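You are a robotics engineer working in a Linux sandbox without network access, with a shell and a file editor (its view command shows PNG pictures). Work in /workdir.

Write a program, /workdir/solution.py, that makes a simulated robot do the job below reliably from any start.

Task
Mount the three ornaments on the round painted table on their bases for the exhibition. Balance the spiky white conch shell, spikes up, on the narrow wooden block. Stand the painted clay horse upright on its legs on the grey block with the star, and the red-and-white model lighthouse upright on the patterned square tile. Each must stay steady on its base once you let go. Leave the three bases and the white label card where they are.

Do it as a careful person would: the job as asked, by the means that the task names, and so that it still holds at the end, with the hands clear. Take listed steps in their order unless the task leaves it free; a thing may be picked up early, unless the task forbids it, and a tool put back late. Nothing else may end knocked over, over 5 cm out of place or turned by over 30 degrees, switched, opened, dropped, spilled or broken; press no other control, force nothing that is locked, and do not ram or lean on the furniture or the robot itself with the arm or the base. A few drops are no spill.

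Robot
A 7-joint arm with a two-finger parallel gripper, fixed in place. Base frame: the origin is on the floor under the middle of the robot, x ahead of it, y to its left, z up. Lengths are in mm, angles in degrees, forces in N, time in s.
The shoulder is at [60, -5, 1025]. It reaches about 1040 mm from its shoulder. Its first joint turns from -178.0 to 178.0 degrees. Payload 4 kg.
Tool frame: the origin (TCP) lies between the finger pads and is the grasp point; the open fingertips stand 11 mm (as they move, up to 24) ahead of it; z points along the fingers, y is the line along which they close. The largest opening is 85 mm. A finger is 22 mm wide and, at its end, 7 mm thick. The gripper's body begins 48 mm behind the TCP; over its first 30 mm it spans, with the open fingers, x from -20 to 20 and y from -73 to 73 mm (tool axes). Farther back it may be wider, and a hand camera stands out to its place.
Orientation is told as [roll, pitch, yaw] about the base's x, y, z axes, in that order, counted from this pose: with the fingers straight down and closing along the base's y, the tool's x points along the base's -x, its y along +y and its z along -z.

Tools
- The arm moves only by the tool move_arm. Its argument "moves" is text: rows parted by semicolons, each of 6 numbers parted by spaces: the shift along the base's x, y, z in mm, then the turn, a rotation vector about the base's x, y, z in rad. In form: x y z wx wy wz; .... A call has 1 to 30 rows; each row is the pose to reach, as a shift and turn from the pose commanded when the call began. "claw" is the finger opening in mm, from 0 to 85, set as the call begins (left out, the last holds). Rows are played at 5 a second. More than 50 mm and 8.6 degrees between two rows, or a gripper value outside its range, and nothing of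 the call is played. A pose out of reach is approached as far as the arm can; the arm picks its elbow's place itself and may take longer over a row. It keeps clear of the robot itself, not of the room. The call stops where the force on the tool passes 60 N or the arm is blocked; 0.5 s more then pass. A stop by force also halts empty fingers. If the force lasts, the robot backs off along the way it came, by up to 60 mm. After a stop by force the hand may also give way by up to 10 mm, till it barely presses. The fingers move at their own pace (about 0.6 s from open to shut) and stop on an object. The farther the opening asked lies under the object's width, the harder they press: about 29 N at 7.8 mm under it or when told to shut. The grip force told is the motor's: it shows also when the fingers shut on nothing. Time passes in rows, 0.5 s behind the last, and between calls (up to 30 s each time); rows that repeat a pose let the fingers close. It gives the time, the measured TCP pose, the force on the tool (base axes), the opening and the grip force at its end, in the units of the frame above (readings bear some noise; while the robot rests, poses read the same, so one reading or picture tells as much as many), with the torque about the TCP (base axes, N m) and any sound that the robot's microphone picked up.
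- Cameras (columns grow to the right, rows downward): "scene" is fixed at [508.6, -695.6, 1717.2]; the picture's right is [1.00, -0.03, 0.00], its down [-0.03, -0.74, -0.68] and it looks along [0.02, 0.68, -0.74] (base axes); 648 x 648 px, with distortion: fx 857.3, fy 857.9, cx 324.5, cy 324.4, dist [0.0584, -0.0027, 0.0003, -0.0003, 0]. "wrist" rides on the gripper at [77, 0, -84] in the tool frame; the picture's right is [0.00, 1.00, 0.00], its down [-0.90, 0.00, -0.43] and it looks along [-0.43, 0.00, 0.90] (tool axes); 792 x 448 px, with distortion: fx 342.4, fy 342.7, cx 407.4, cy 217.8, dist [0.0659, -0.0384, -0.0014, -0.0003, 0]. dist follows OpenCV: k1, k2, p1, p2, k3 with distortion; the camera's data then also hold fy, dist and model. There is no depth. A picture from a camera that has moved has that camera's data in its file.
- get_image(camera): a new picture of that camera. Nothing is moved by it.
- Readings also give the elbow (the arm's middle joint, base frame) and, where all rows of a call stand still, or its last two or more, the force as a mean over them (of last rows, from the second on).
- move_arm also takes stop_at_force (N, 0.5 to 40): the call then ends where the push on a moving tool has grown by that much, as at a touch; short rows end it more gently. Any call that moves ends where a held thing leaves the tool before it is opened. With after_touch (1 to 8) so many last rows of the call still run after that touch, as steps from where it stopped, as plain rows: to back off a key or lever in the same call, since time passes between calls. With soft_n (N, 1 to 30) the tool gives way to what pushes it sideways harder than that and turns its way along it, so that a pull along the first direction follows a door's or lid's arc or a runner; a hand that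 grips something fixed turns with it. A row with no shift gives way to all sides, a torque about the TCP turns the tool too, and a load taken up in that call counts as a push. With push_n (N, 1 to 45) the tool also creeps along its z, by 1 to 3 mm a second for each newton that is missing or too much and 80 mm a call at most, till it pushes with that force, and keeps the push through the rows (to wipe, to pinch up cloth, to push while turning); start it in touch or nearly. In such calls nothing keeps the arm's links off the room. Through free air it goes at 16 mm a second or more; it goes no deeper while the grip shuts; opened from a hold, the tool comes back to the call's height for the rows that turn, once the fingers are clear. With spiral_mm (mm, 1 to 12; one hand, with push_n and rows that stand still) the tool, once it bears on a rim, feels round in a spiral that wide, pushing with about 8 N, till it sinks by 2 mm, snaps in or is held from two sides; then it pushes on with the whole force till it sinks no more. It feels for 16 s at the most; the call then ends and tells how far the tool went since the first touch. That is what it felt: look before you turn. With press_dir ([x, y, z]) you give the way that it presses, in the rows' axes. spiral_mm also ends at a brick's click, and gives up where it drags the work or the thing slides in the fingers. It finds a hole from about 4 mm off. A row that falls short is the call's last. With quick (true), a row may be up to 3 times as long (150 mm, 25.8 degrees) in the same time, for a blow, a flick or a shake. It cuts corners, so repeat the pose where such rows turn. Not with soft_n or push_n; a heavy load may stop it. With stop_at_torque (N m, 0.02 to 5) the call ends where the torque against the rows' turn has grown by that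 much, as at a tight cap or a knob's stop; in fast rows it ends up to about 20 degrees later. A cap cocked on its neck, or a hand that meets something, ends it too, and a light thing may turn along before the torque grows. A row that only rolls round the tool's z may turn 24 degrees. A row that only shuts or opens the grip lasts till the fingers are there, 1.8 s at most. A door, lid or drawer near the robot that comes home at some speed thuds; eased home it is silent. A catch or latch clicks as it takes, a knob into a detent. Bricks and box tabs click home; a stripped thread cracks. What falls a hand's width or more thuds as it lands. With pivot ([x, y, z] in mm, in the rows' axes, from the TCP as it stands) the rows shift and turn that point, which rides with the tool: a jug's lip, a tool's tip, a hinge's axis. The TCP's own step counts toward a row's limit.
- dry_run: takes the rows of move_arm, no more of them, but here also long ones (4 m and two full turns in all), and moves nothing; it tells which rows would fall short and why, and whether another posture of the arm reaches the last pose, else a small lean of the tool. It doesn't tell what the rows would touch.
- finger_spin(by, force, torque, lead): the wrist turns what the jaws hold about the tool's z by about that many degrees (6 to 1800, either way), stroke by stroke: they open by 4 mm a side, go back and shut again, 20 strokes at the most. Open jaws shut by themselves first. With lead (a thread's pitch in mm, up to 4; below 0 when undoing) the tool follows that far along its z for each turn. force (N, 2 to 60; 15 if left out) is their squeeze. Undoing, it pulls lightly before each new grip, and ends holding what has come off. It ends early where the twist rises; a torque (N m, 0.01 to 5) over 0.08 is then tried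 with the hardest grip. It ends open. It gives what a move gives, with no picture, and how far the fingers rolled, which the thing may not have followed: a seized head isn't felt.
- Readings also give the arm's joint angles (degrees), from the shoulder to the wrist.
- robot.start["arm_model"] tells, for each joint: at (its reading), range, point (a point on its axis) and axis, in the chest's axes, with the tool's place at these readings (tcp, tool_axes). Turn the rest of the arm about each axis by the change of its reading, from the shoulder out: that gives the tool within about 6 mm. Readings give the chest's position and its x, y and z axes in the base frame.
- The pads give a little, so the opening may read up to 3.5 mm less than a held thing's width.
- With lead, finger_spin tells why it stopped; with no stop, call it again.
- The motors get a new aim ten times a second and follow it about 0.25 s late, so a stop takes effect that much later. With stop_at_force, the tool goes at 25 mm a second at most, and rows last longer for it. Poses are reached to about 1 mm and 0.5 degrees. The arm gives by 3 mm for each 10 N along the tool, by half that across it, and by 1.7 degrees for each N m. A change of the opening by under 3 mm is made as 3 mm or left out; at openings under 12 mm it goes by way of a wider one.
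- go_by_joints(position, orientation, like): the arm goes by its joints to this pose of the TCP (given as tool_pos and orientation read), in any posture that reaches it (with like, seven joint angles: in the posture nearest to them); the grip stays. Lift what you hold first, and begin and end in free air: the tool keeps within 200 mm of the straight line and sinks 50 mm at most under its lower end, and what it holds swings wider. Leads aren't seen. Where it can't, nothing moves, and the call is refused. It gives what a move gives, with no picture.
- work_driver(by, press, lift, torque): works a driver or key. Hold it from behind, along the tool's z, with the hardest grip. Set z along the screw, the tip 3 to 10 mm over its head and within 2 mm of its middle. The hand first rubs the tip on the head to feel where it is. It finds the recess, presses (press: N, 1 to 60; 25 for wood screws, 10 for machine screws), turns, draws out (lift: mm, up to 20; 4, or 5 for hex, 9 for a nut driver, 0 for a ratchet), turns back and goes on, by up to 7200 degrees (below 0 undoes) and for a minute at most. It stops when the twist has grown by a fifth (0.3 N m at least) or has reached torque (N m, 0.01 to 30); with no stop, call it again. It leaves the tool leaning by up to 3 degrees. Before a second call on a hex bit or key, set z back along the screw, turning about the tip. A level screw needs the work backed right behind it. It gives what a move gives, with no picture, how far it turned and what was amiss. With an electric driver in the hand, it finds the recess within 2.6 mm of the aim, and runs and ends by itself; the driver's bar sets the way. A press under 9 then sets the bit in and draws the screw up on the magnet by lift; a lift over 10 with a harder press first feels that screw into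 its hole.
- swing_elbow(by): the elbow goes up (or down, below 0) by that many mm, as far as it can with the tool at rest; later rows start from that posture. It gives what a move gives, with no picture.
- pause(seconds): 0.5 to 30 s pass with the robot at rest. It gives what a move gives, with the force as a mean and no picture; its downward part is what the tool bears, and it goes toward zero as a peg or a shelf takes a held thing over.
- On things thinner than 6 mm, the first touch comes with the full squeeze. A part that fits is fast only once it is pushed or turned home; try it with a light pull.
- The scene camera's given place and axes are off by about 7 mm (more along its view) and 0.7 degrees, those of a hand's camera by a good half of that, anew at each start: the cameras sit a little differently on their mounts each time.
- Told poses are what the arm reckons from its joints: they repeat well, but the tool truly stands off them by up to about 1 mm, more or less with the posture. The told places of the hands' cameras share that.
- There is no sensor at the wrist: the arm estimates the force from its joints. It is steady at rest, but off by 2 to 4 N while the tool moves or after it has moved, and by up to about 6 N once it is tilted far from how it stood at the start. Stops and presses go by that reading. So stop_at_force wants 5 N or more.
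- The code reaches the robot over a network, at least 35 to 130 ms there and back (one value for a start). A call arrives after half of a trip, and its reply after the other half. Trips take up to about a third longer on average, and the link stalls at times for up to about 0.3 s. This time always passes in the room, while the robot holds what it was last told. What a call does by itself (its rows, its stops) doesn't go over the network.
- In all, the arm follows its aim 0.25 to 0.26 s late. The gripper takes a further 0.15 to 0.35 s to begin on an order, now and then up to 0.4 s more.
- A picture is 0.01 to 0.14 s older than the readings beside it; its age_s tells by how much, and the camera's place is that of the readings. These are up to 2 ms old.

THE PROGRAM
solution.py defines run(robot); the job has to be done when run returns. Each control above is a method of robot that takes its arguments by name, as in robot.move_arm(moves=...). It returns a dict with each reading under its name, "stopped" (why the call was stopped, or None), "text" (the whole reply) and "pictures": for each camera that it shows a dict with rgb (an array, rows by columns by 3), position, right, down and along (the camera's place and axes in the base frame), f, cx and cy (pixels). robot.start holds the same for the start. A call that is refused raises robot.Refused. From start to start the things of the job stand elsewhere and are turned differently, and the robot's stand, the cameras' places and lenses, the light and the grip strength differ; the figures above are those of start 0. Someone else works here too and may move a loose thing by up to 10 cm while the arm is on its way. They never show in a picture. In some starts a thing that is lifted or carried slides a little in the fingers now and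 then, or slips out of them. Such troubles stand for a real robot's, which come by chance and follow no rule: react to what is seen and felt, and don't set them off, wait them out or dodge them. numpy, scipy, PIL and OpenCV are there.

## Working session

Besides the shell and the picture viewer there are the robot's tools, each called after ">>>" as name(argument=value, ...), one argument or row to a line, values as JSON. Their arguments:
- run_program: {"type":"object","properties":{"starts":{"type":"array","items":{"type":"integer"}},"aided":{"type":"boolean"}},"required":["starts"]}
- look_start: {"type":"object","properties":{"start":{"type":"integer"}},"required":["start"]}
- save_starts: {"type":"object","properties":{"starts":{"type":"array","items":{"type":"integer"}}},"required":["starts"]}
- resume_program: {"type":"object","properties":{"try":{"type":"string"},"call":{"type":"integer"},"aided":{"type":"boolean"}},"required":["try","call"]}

Start 0 reads:
t: 0.0
tool_pos: [426.4, 171.8, 1030.3]
orientation: [0.0, 0.0, 0.0]
contact_force: [0.0, 0.0, 0.0]
ft_torque: [0.0, 0.0, 0.0]
width: 85.1
grasp_force: 0.1
joint angles: [-2.9, 18.2, -37.5, 91.8, 11.4, 73.9, 143.6]
elbow: [187.2, -12.8, 1426.0]
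chest position: [0.0, 0.0, 1024.7]
chest axes: [[1.0, -0.0004, 0.0], [0.0004, 1.0, 0.0], [0.0, 0.0, 1.0]]
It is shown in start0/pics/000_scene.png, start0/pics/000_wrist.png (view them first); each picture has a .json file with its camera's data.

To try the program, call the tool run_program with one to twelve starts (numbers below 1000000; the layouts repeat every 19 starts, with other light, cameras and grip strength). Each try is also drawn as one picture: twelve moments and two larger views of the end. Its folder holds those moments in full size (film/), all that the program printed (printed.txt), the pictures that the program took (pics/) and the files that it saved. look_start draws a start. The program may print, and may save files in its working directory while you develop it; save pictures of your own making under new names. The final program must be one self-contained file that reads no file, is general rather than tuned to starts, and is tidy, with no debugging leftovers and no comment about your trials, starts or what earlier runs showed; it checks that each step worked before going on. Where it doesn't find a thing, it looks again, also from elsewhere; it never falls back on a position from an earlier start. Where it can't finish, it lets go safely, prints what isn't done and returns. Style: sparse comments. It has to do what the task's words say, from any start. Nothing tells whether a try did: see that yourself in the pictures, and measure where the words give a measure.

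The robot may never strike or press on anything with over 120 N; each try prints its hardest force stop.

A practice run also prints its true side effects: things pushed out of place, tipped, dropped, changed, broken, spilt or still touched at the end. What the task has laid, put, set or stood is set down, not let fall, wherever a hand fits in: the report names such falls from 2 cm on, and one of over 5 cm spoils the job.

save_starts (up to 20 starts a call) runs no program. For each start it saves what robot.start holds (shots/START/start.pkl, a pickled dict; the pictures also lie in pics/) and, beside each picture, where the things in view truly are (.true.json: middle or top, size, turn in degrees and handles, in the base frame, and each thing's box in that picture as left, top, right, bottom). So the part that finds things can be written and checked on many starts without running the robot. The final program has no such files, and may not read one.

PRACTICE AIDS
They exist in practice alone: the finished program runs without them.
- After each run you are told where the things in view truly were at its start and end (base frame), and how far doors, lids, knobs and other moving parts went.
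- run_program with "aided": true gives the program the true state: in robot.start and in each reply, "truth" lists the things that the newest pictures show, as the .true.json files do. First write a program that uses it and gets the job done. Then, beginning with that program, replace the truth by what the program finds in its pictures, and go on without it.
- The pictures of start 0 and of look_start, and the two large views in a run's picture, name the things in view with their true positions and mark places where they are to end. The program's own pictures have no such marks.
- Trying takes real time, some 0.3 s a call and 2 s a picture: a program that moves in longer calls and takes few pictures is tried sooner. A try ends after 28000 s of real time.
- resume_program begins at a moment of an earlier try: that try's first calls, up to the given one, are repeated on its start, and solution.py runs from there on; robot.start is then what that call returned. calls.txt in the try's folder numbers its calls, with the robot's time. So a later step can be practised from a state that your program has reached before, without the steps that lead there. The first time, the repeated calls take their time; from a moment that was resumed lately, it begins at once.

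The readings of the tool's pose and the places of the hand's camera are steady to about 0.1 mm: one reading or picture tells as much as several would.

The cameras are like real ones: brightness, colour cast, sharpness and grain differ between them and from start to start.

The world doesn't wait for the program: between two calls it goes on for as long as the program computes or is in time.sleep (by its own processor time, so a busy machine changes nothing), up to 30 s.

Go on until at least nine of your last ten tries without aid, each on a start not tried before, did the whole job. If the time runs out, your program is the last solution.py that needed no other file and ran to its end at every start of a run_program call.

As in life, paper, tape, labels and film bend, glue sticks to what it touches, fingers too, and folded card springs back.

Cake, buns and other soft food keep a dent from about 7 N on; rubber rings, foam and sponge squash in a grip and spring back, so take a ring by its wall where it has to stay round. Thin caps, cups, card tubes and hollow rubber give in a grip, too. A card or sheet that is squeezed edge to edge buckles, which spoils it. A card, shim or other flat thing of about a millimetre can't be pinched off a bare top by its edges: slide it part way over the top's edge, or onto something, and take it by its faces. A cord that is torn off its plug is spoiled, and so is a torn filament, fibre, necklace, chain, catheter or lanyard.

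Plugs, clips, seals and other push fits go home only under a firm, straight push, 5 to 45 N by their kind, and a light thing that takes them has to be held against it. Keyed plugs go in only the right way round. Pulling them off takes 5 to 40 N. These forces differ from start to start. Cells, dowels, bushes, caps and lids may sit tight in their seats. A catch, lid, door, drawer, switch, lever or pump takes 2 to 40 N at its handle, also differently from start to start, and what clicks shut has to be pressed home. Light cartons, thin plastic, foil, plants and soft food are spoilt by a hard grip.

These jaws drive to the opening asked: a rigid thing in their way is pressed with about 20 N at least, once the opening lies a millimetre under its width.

```bash
cd /workdir; ls -laR . | head -50; cat start0/pics/*.json; nproc; free -g; python3 -c "import cv2, scipy, numpy; print(cv2.__version__, scipy.__version__, numpy.__version__)"; pip list 2>/dev/null
```

```text
.:
total 16
drwxr-xr-x  4 agent agent 4096 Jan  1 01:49 .
drwxr-xr-x 22 root  root  4096 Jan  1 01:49 ..
drwxr-xr-x  2 agent agent 4096 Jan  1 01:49 pics
drwxr-xr-x  3 agent agent 4096 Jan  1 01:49 start0

./pics:
total 8
drwxr-xr-x 2 agent agent 4096 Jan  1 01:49 .
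drwxr-xr-x 4 agent agent 4096 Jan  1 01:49 ..

./start0:
total 12
drwxr-xr-x 3 agent agent 4096 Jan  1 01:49 .
drwxr-xr-x 4 agent agent 4096 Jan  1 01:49 ..
drwxr-xr-x 2 agent agent 4096 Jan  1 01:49 pics

./start0/pics:
total 1164
drwxr-xr-x 2 agent agent   4096 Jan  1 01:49 .
drwxr-xr-x 3 agent agent   4096 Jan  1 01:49 ..
-rw-r--r-- 1 agent agent    275 Jan  1  1970 000_scene.json
-rw-r--r-- 1 agent agent 612656 Jan  1  1970 000_scene.png
-rw-r--r-- 1 agent agent    273 Jan  1  1970 000_wrist.json
-rw-r--r-- 1 agent agent 560631 Jan  1  1970 000_wrist.png
{"position": [508.6, -695.6, 1717.2], "right": [0.9994, -0.0346, 0.0], "down": [-0.0255, -0.7359, -0.6766], "along": [0.0234, 0.6762, -0.7363], "f": 857.3, "cx": 324.5, "cy": 324.4, "fy": 857.9, "dist": [0.0584, -0.0027, 0.0003, -0.0003, 0], "model": "radial", "age_s": 0.11}{"position": [349.7, 172.5, 1114.2], "right": [0.0008, 1.0, 0.0005], "down": [0.9027, -0.0009, 0.4304], "along": [0.4304, 0.0002, -0.9027], "f": 342.4, "cx": 407.4, "cy": 217.8, "fy": 342.7, "dist": [0.0659, -0.0384, -0.0014, -0.0003, 0], "model": "radial", "age_s": 0.081}2
               total        used        free      shared  buff/cache   available
Mem:               3           0           3           0           0           3
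Swap:              0           0           0
4.12.0 1.16.1 2.3.5
```

View /workdir/start0/pics/000_scene.png

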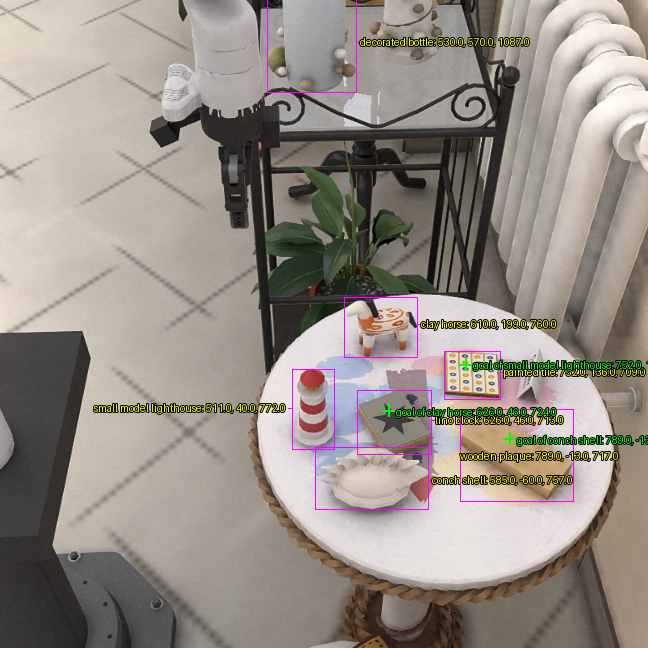

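View /workdir/start0/pics/000_wrist.png

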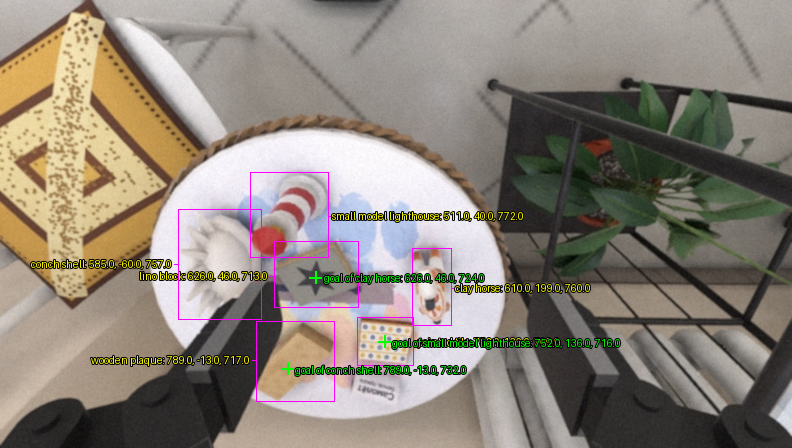

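>>> save_starts(
  starts=[0,1,2,3,4,5,6,7,8,9,10,11,12,13,14,15,16,17,18],
)

```text
shots/0: start.pkl, pics/000_scene.true.json, pics/000_wrist.true.json
shots/1: start.pkl, pics/000_scene.true.json, pics/000_wrist.true.json
shots/2: start.pkl, pics/000_scene.true.json, pics/000_wrist.true.json
shots/3: start.pkl, pics/000_scene.true.json, pics/000_wrist.true.json
shots/4: start.pkl, pics/000_scene.true.json, pics/000_wrist.true.json
shots/5: start.pkl, pics/000_scene.true.json, pics/000_wrist.true.json
shots/6: start.pkl, pics/000_scene.true.json, pics/000_wrist.true.json
shots/7: start.pkl, pics/000_scene.true.json, pics/000_wrist.true.json
shots/8: start.pkl, pics/000_scene.true.json, pics/000_wrist.true.json
shots/9: start.pkl, pics/000_scene.true.json, pics/000_wrist.true.json
shots/10: start.pkl, pics/000_scene.true.json, pics/000_wrist.true.json
shots/11: start.pkl, pics/000_scene.true.json, pics/000_wrist.true.json
shots/12: start.pkl, pics/000_scene.true.json, pics/000_wrist.true.json
shots/13: start.pkl, pics/000_scene.true.json, pics/000_wrist.true.json
shots/14: start.pkl, pics/000_scene.true.json, pics/000_wrist.true.json
shots/15: start.pkl, pics/000_scene.true.json, pics/000_wrist.true.json
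shots/16: start.pkl, pics/000_scene.true.json, pics/000_wrist.true.json
shots/17: start.pkl, pics/000_scene.true.json, pics/000_wrist.true.json
shots/18: start.pkl, pics/000_scene.true.json, pics/000_wrist.true.json
```

```bash
cd /workdir; ls -R shots/0; cat shots/0/pics/000_scene.true.json; echo; cat shots/0/pics/000_wrist.true.json; python3 -c "
import pickle
s=pickle.load(open('shots/0/start.pkl','rb'))
for k,v in s.items():
    if k=='pictures':
        for c,p in v.items(): print(c,{a:(b if a!='rgb' else b.shape) for a,b in p.items()})
    else: print(k,v)
"
```

```text
shots/0:
pics
start.pkl

shots/0/pics:
000_scene.json
000_scene.png
000_scene.true.json
000_wrist.json
000_wrist.png
000_wrist.true.json
{"time_s": 0.0, "things": [{"name": "clay horse", "centre": [610.0, 199.0, 760.0], "size": [98.0, 38.0, 110.0], "yaw": -168.0, "tilt": 0, "foot_top_z": [705.0, 815.0], "box": [344, 297, 417, 357]}, {"name": "lino block", "centre": [626.0, 46.0, 713.0], "size": [70.0, 90.0, 16.0], "yaw": -157.0, "tilt": 0, "foot_top_z": [705.0, 721.0], "box": [357, 390, 431, 454]}, {"name": "small model lighthouse", "centre": [511.0, 40.0, 772.0], "size": [58.0, 58.0, 135.0], "yaw": 135.0, "tilt": 0, "foot_top_z": [705.0, 840.0], "box": [292, 369, 334, 449]}, {"name": "painted tile", "centre": [752.0, 136.0, 709.0], "size": [80.0, 80.0, 8.0], "yaw": -97.0, "tilt": 0, "foot_top_z": [705.0, 713.0], "box": [444, 351, 500, 399]}, {"name": "conch shell", "centre": [585.0, -60.0, 757.0], "size": [148.0, 76.0, 104.0], "yaw": 180.0, "tilt": 0, "foot_top_z": [705.0, 809.0], "box": [315, 447, 428, 509]}, {"name": "wooden plaque", "centre": [789.0, -13.0, 717.0], "size": [60.0, 140.0, 24.0], "yaw": 48.0, "tilt": 0, "foot_top_z": [705.0, 729.0], "box": [460, 409, 573, 501]}, {"name": "decorated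 bottle", "centre": [530.0, 570.0, 1087.0], "size": [96.0, 96.0, 265.0], "yaw": -140.0, "tilt": 0, "foot_top_z": [955.0, 1220.0], "box": [267, -3, 356, 92]}]}
{"time_s": 0.0, "things": [{"name": "clay horse", "centre": [610.0, 199.0, 760.0], "size": [98.0, 38.0, 110.0], "yaw": -168.0, "tilt": 0, "foot_top_z": [705.0, 815.0], "box": [412, 248, 451, 325]}, {"name": "lino block", "centre": [626.0, 46.0, 713.0], "size": [70.0, 90.0, 16.0], "yaw": -157.0, "tilt": 0, "foot_top_z": [705.0, 721.0], "box": [274, 241, 358, 307]}, {"name": "small model lighthouse", "centre": [511.0, 40.0, 772.0], "size": [58.0, 58.0, 135.0], "yaw": 135.0, "tilt": 0, "foot_top_z": [705.0, 840.0], "box": [250, 172, 328, 257]}, {"name": "painted tile", "centre": [752.0, 136.0, 709.0], "size": [80.0, 80.0, 8.0], "yaw": -97.0, "tilt": 0, "foot_top_z": [705.0, 713.0], "box": [357, 317, 413, 365]}, {"name": "conch shell", "centre": [585.0, -60.0, 757.0], "size": [148.0, 76.0, 104.0], "yaw": 180.0, "tilt": 0, "foot_top_z": [705.0, 809.0], "box": [178, 209, 261, 319]}, {"name": "wooden plaque", "centre": [789.0, -13.0, 717.0], "size": [60.0, 140.0, 24.0], "yaw": 48.0, "tilt": 0, "foot_top_z": [705.0, 729.0], "box": [256, 321, 334, 401]}, {"name": "decorated bottle", "centre": [530.0, 570.0, 1087.0], "size": [96.0, 96.0, 265.0], "yaw": -140.0, "tilt": 0, "foot_top_z": [955.0, 1220.0]}]}stopped None
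text t: 0.0
tool_pos: [426.4, 171.8, 1030.3]
orientation: [0.0, 0.0, 0.0]
contact_force: [0.0, 0.0, 0.0]
ft_torque: [0.0, 0.0, 0.0]
width: 85.1
grasp_force: 0.1
joint angles: [-2.9, 18.2, -37.5, 91.8, 11.4, 73.9, 143.6]
elbow: [187.2, -12.8, 1426.0]
chest position: [0.0, 0.0, 1024.7]
chest axes: [[1.0, -0.0004, 0.0], [0.0004, 1.0, 0.0], [0.0, 0.0, 1.0]]
t 0.0
tool_pos [426.4, 171.8, 1030.3]
orientation [0.0, 0.0, 0.0]
contact_force [0.0, 0.0, 0.0]
ft_torque [0.0, 0.0, 0.0]
width 85.1
grasp_force 0.1
joint angles [-2.9, 18.2, -37.5, 91.8, 11.4, 73.9, 143.6]
elbow [187.2, -12.8, 1426.0]
chest position [0.0, 0.0, 1024.7]
chest axes [[1.0, -0.0004, 0.0], [0.0004, 1.0, 0.0], [0.0, 0.0, 1.0]]
scene {'position': array([ 508.6, -695.6, 1717.2]), 'right': array([ 0.9994, -0.0346,  0.    ]), 'down': array([-0.0255, -0.7359, -0.6766]), 'along': array([ 0.0234,  0.6762, -0.7363]), 'f': 857.3, 'cx': 324.5, 'cy': 324.4, 'fy': 857.9, 'dist': array([ 0.0584, -0.0027,  0.0003, -0.0003,  0.    ]), 'model': 'radial', 'age_s': 0.11, 'rgb': (648, 648, 3)}
wrist {'position': array([ 349.7,  172.5, 1114.2]), 'right': array([8.e-04, 1.e+00, 5.e-04]), 'down': array([ 9.027e-01, -9.000e-04,  4.304e-01]), 'along': array([ 4.304e-01,  2.000e-04, -9.027e-01]), 'f': 342.4, 'cx': 407.4, 'cy': 217.8, 'fy': 342.7, 'dist': array([ 0.0659, -0.0384, -0.0014, -0.0003,  0.    ]), 'model': 'radial', 'age_s': 0.081, 'rgb': (448, 792, 3)}
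arm_model {'at': [-2.85, 18.18, -37.49, 91.83, 11.39, 73.87, 143.55], 'range': [[-175.0, 175.0], [-126.0, 126.0], [-175.0, 175.0], [2.0, 145.0], [-175.0, 175.0], [-117.0, 117.0], [-175.0, 175.0]], 'point': [[60.0, 0.0, -128.4], [59.7, -5.4, 0.0], [125.0, -15.0, 199.9], [187.1, -13.0, 401.0], [344.8, 111.1, 344.3], [426.5, 171.7, 314.9], [426.4, 171.9, 147.4]], 'axis': [[0.0, 0.0, 1.0], [0.0498, 0.9988, 0.0], [-0.3116, 0.0155, -0.9501], [-0.538, 0.8213, 0.1899], [-0.7729, -0.5705, 0.2777], [-0.5938, 0.8046, 0.0002], [-0.0001, -0.0002, 1.0]], 'slides': [False, False, False, False, False, False, False], 'tcp': [426.5, 171.9, 5.4], 'tool_axes': [[-1.0, 0.0003, -0.0001], [0.0003, 1.0, 0.0002], [0.0001, 0.0002, -1.0]]}
```

```bash
cd /workdir; python3 -c "
import pickle,json,cv2,numpy as np
ims=[];ws=[]
for i in range(19):
    s=pickle.load(open(f'shots/{i}/start.pkl','rb'))
    print(i,s['tool_pos'],s['orientation'],s['chest position'],s['pictures']['scene']['position'], s['pictures']['scene']['along'], s['pictures']['scene']['f'],s['pictures']['wrist']['f'])
    d={}
    for c in ['scene','wrist']:
        for t in json.load(open(f'shots/{i}/pics/000_{c}.true.json'))['things']: d[t['name']]=t
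    for n in sorted(d):
        t=d[n]
        print('   ',n,t['centre'],t['size'],t['yaw'],t['tilt'],t['foot_top_z'])
    a=s['pictures']['scene']['rgb'][:,:,::-1].copy(); cv2.putText(a,str(i),(10,30),0,1,(0,0,255),2); ims.append(a)
    a=s['pictures']['wrist']['rgb'][:,:,::-1].copy(); cv2.putText(a,str(i),(10,30),0,1,(0,0,255),2); ws.append(a)
import os; os.makedirs('v',exist_ok=True)
while len(ims)<24: ims.append(ims[0]*0); ws.append(ws[0]*0)
for k in range(4):
    cv2.imwrite(f'v/s{k}.png',np.vstack([np.hstack(ims[6*k:6*k+3]),np.hstack(ims[6*k+3:6*k+6])]))
    cv2.imwrite(f'v/w{k}.png',np.vstack([np.hstack(ws[6*k+2*j:6*k+2*j+2]) for j in range(3)]))
"
```

```text
0 [426.4, 171.8, 1030.3] [0.0, 0.0, 0.0] [0.0, 0.0, 1024.7] [ 508.6 -695.6 1717.2] [ 0.0234  0.6762 -0.7363] 857.3 342.4
    clay horse [610.0, 199.0, 760.0] [98.0, 38.0, 110.0] -168.0 0 [705.0, 815.0]
    conch shell [585.0, -60.0, 757.0] [148.0, 76.0, 104.0] 180.0 0 [705.0, 809.0]
    decorated bottle [530.0, 570.0, 1087.0] [96.0, 96.0, 265.0] -140.0 0 [955.0, 1220.0]
    lino block [626.0, 46.0, 713.0] [70.0, 90.0, 16.0] -157.0 0 [705.0, 721.0]
    painted tile [752.0, 136.0, 709.0] [80.0, 80.0, 8.0] -97.0 0 [705.0, 713.0]
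    small model lighthouse [511.0, 40.0, 772.0] [58.0, 58.0, 135.0] 135.0 0 [705.0, 840.0]
    wooden plaque [789.0, -13.0, 717.0] [60.0, 140.0, 24.0] 48.0 0 [705.0, 729.0]
1 [533.2, -104.5, 993.5] [0.0, 0.0, 0.0] [0.1, 0.0, 1024.8] [ 205.5  605.8 1464.7] [ 0.3255 -0.6256 -0.709 ] 681.8 342.4
    clay horse [422.0, 239.0, 760.0] [98.0, 38.0, 110.0] 119.0 0 [705.0, 815.0]
    conch shell [485.0, 40.0, 757.0] [148.0, 76.0, 104.0] 180.0 0 [705.0, 809.0]
    lino block [577.0, 156.0, 713.0] [70.0, 90.0, 16.0] -153.0 0 [705.0, 721.0]
    painted tile [606.0, 316.0, 709.0] [80.0, 80.0, 8.0] -110.0 0 [705.0, 713.0]
    small model lighthouse [454.0, 131.0, 772.0] [58.0, 58.0, 135.0] -150.0 0 [705.0, 840.0]
    wooden plaque [670.0, 40.0, 717.0] [60.0, 140.0, 24.0] -90.0 0 [705.0, 729.0]
2 [525.7, 137.2, 1010.4] [0.0, 0.0, 0.0] [-0.0, 0.0, 1024.7] [ 123.8  524.4 1346.2] [ 0.5489 -0.6068 -0.5749] 756.3 342.4
    clay horse [529.0, 183.0, 760.0] [98.0, 38.0, 110.0] 74.0 0 [705.0, 815.0]
    conch shell [585.0, -60.0, 757.0] [148.0, 76.0, 104.0] 180.0 0 [705.0, 809.0]
    exhibit label [840.0, 120.0, 724.0] [76.0, 32.0, 38.0] -110.0 0 [705.0, 743.0]
    lino block [754.0, 60.0, 713.0] [70.0, 90.0, 16.0] -173.0 0 [705.0, 721.0]
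    painted tile [725.0, 197.0, 709.0] [80.0, 80.0, 8.0] -77.0 0 [705.0, 713.0]
    small model lighthouse [547.0, 64.0, 772.0] [58.0, 58.0, 135.0] -24.0 0 [705.0, 840.0]
    wooden plaque [770.0, -60.0, 717.0] [60.0, 140.0, 24.0] -90.0 0 [705.0, 729.0]
3 [471.1, 228.0, 1030.7] [0.0, 0.0, 0.0] [-0.0, 0.0, 1024.7] [ 382.6 -350.7 1455.4] [ 0.1398  0.6433 -0.7527] 670.7 342.4
    clay horse [487.0, 283.0, 760.0] [98.0, 38.0, 110.0] 64.0 0 [705.0, 815.0]
    conch shell [485.0, -10.0, 757.0] [148.0, 76.0, 104.0] 180.0 0 [705.0, 809.0]
    decorated bottle [430.0, 620.0, 1087.0] [96.0, 96.0, 265.0] -140.0 0 [955.0, 1220.0]
    exhibit label [740.0, 170.0, 724.0] [76.0, 32.0, 38.0] -110.0 0 [705.0, 743.0]
    lino block [627.0, 143.0, 713.0] [70.0, 90.0, 16.0] -82.0 0 [705.0, 721.0]Traceback (most recent call last):
  File "<string>", line 12, in <module>
    print('   ',n,t['centre'],t['size'],t['yaw'],t['tilt'],t['foot_top_z'])
                              ~^^^^^^^^
KeyError: 'size'
```

View /workdir/v/s0.png

```text
The path /workdir/v/s0.png does not exist. Please provide a valid path.
```

View /workdir/v/w0.png

```text
The path /workdir/v/w0.png does not exist. Please provide a valid path.
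```

```bash
cd /workdir; python3 -c "
import pickle,json,cv2,numpy as np
ims=[];ws=[]
for i in range(19):
    s=pickle.load(open(f'shots/{i}/start.pkl','rb'))
    print(i,s['tool_pos'],s['pictures']['scene']['position'], s['pictures']['scene']['f'],s['pictures']['scene']['rgb'].shape)
    d={}
    for c in ['scene','wrist']:
        for t in json.load(open(f'shots/{i}/pics/000_{c}.true.json'))['things']: d[t['name']]=t
    for n in sorted(d):
        t=d[n]
        if 'size' in t: print('   ',n[:14],[int(v) for v in t['centre']],int(t['yaw']),t['tilt'], t['size'] if n not in ('clay horse','conch shell','lino block','painted tile','small model lighthouse','wooden plaque','exhibit label','decorated bottle') else '')
        else: print('   ',t)
    a=s['pictures']['scene']['rgb'][:,:,::-1].copy(); cv2.putText(a,str(i),(10,30),0,1,(0,0,255),2); ims.append(a)
    a=s['pictures']['wrist']['rgb'][:,:,::-1].copy(); cv2.putText(a,str(i),(10,30),0,1,(0,0,255),2); ws.append(a)
import os; os.makedirs('v',exist_ok=True)
while len(ims)<24: ims.append(ims[0]*0); ws.append(ws[0]*0)
for k in range(4):
    cv2.imwrite(f'v/s{k}.png',np.vstack([np.hstack(ims[6*k:6*k+3]),np.hstack(ims[6*k+3:6*k+6])]))
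    cv2.imwrite(f'v/w{k}.png',np.vstack([np.hstack(ws[6*k+2*j:6*k+2*j+2]) for j in range(3)]))
"
```

```text
0 [426.4, 171.8, 1030.3] [ 508.6 -695.6 1717.2] 857.3 (648, 648, 3)
    clay horse [610, 199, 760] -168 0 
    conch shell [585, -60, 757] 180 0 
    decorated bott [530, 570, 1087] -140 0 
    lino block [626, 46, 713] -157 0 
    painted tile [752, 136, 709] -97 0 
    small model li [511, 40, 772] 135 0 
    wooden plaque [789, -13, 717] 48 0 
1 [533.2, -104.5, 993.5] [ 205.5  605.8 1464.7] 681.8 (648, 648, 3)
    clay horse [422, 239, 760] 119 0 
    conch shell [485, 40, 757] 180 0 
    lino block [577, 156, 713] -153 0 
    painted tile [606, 316, 709] -110 0 
    small model li [454, 131, 772] -150 0 
    wooden plaque [670, 40, 717] -90 0 
2 [525.7, 137.2, 1010.4] [ 123.8  524.4 1346.2] 756.3 (648, 648, 3)
    clay horse [529, 183, 760] 74 0 
    conch shell [585, -60, 757] 180 0 
    exhibit label [840, 120, 724] -110 0 
    lino block [754, 60, 713] -173 0 
    painted tile [725, 197, 709] -77 0 
    small model li [547, 64, 772] -24 0 
    wooden plaque [770, -60, 717] -90 0 
3 [471.1, 228.0, 1030.7] [ 382.6 -350.7 1455.4] 670.7 (648, 648, 3)
    clay horse [487, 283, 760] 64 0 
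    conch shell [485, -10, 757] 180 0 
    decorated bott [430, 620, 1087] -140 0 
    exhibit label [740, 170, 724] -110 0 
    lino block [627, 143, 713] -82 0 
    {'name': 'near radiator valve', 'centre': [875.0, 314.0, 1036.0], 'handles': [[875.0, 314.0, 1040.0]], 'moves': 'turns', 'axis': [0.0, 0.0, 1.0], 'pivot': [875.0, 314.0, 1060.0], 'now': 0.0, 'shut_open': [0.0, 180.0]}
    painted tile [611, 255, 709] 41 0 
    small model li [500, 145, 772] 131 0 
    wooden plaque [670, -10, 717] -90 0 
4 [390.5, -242.0, 991.5] [ 153.1  599.5 1334.4] 689.7 (648, 648, 3)
    clay horse [544, 231, 760] 10 0 
    conch shell [535, -10, 757] -180 0 
    lino block [629, 93, 713] -62 0 
    painted tile [665, 246, 709] 81 0 
    small model li [484, 137, 772] -162 0 
    wooden plaque [720, -10, 717] -90 0 
5 [465.4, 281.2, 992.4] [ 154.  -385.9 1354.8] 697.2 (648, 648, 3)
    clay horse [532, 177, 760] 58 0 
    conch shell [535, -60, 757] 180 0 
    decorated bott [480, 570, 1087] -140 0 
    lino block [626, 46, 713] 60 0 
    painted tile [672, 232, 709] 7 0 
    small model li [500, 55, 772] -112 0 
    wooden plaque [771, -4, 717] -126 0 
6 [543.5, 4.9, 964.1] [  78.9  512.6 1413.1] 779.9 (648, 648, 3)
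    clay horse [441, 230, 760] 81 0 
    conch shell [435, -10, 757] 180 0 
    exhibit label [690, 170, 724] -110 0 
    lino block [584, 147, 713] 104 0 
    painted tile [528, 266, 709] 78 0 
    small model li [460, 89, 772] -167 0 
    wooden plaque [620, -10, 717] -90 0 
7 [387.9, 279.6, 1026.7] [ 377.7 -412.9 1345.2] 669.3 (648, 648, 3)
    clay horse [605, 278, 760] 174 0 
    conch shell [527, 88, 757] 174 0 
    decorated bott [530, 670, 1087] -140 0 
    lino block [754, 150, 713] -167 0 
    painted tile [726, 319, 709] 120 0 
    small model li [559, 187, 772] 178 0 
    wooden plaque [770, 40, 717] -90 0 
8 [410.4, -305.4, 952.9] [  80.   445.3 1416.2] 628.3 (648, 648, 3)
    clay horse [504, 156, 760] 150 0 
    conch shell [485, -110, 757] 180 0 
    lino block [509, 7, 713] 165 0 
    painted tile [632, 182, 709] -156 0 
    {'name': 'patchwork cushion', 'centre': [428.0, -437.0, 541.0], 'corners': [[347.0, -657.0, 622.0], [664.0, -499.0, 602.0], [507.0, -208.0, 471.0], [192.0, -374.0, 479.0]], 'top_z': 622.0, 'box': [75, -26, 475, 303]}
    small model li [410, -13, 772] -92 0 
    wooden plaque [725, -75, 717] 106 0 
9 [382.5, -171.3, 959.3] [ 266.8  497.6 1571.1] 650.0 (648, 648, 3)
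    clay horse [577, 250, 760] 180 0 
    conch shell [597, 23, 757] -179 0 
    lino block [624, 149, 713] -154 0 
    painted tile [776, 289, 709] 115 0 
    small model li [520, 130, 772] 180 0 
    wooden plaque [770, -10, 717] -90 0 
10 [284.4, 361.6, 1039.6] [ 241.5 -400.9 1297.7] 808.9 (648, 648, 3)
    clay horse [513, 290, 760] -48 0 
    conch shell [484, 71, 757] 175 0 
    decorated bott [430, 670, 1087] -140 0 
    lino block [640, 205, 713] 127 0 
    painted tile [640, 320, 709] 180 0 
    small model li [514, 194, 772] 7 0 
    wooden plaque [651, 86, 717] -95 0 
11 [521.5, -153.6, 947.3] [ 428.4  678.4 1403.8] 612.4 (648, 648, 3)
    clay horse [733, 339, 760] 98 0 
    conch shell [595, 61, 757] -2 0 
    lino block [582, 210, 713] 113 0 
    painted tile [650, 337, 709] -179 0 
    {'name': 'patchwork cushion', 'centre': [478.0, -287.0, 541.0], 'corners': [[397.0, -507.0, 622.0], [714.0, -349.0, 602.0], [558.0, -58.0, 471.0], [242.0, -224.0, 479.0]], 'top_z': 622.0, 'box': [41, -26, 474, 274]}
    small model li [524, 312, 772] 12 0 
    wooden plaque [786, 96, 717] -83 0 
12 [349.1, -297.0, 973.3] [ 644.1 -447.  1526.9] 729.0 (648, 648, 3)
    clay horse [467, 183, 760] -96 0 
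    conch shell [435, -110, 757] 180 0 
    lino block [516, 7, 713] 136 0 
    painted tile [604, 151, 709] 177 0 
    small model li [395, 29, 772] -153 0 
    wooden plaque [689, -81, 717] -69 0 
13 [306.2, 218.0, 1022.1] [ 539.6 -536.4 1458.7] 688.1 (648, 648, 3)
    clay horse [483, 101, 760] 19 0 
    conch shell [535, -160, 757] 180 0 
    decorated bott [480, 470, 1087] -140 0 
    lino block [696, -19, 713] -73 0 
    painted tile [712, 134, 709] -108 0 
    small model li [524, -77, 772] -5 0 
    wooden plaque [720, -160, 717] -90 0 
14 [543.3, -13.4, 1012.0] [ 641.8  595.  1471.6] 673.2 (648, 648, 3)
    clay horse [503, 181, 760] 145 0 
    conch shell [488, -23, 757] 166 0 
    exhibit label [740, 120, 724] -110 0 
    lino block [640, 90, 713] -32 0 
    painted tile [640, 220, 709] 180 0 
    small model li [485, 88, 772] 80 0 
    wooden plaque [751, -22, 717] -95 0 
15 [435.6, 146.8, 1036.5] [   8.6  625.8 1361.7] 612.7 (648, 648, 3)
    clay horse [364, 96, 760] 115 0 
    conch shell [435, -10, 757] 180 0 
    exhibit label [690, 170, 724] -110 0 
    lino block [461, 231, 713] -100 0 
    painted tile [631, 284, 709] 155 0 
    small model li [454, 111, 772] -70 0 
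    wooden plaque [671, 31, 717] -126 0 
16 [383.3, 253.8, 1006.4] [ 573.  -451.7 1446.2] 599.6 (648, 648, 3)
    clay horse [580, 172, 760] -98 0 
    conch shell [635, -10, 757] 180 0 
    decorated bott [580, 620, 1087] -140 0 
    lino block [772, 71, 713] 10 0 
    painted tile [764, 212, 709] 97 0 
    small model li [664, 79, 772] 10 0 
    wooden plaque [897, 43, 717] -42 0 
17 [443.5, 223.8, 953.8] [ 796.  -430.8 1463.4] 815.1 (648, 648, 3)
    clay horse [474, 124, 760] -13 0 
    conch shell [535, -110, 757] 180 0 
    decorated bott [480, 520, 1087] -140 0 
    exhibit label [790, 70, 724] -110 0 
    lino block [678, 57, 713] 27 0 
    painted tile [708, 184, 709] -109 0 
    small model li [580, 48, 772] -86 0 
    wooden plaque [715, -81, 717] 75 0 
18 [465.1, 172.0, 986.0] [ 703.7 -306.5 1512. ] 634.9 (648, 648, 3)
    clay horse [565, 240, 760] 45 0 
    conch shell [585, -10, 757] 180 0 
    lino block [696, 103, 713] -71 0 
    painted tile [695, 268, 709] 6 0 
    small model li [554, 139, 772] -25 0 
    wooden plaque [831, 40, 717] -32 0 
```

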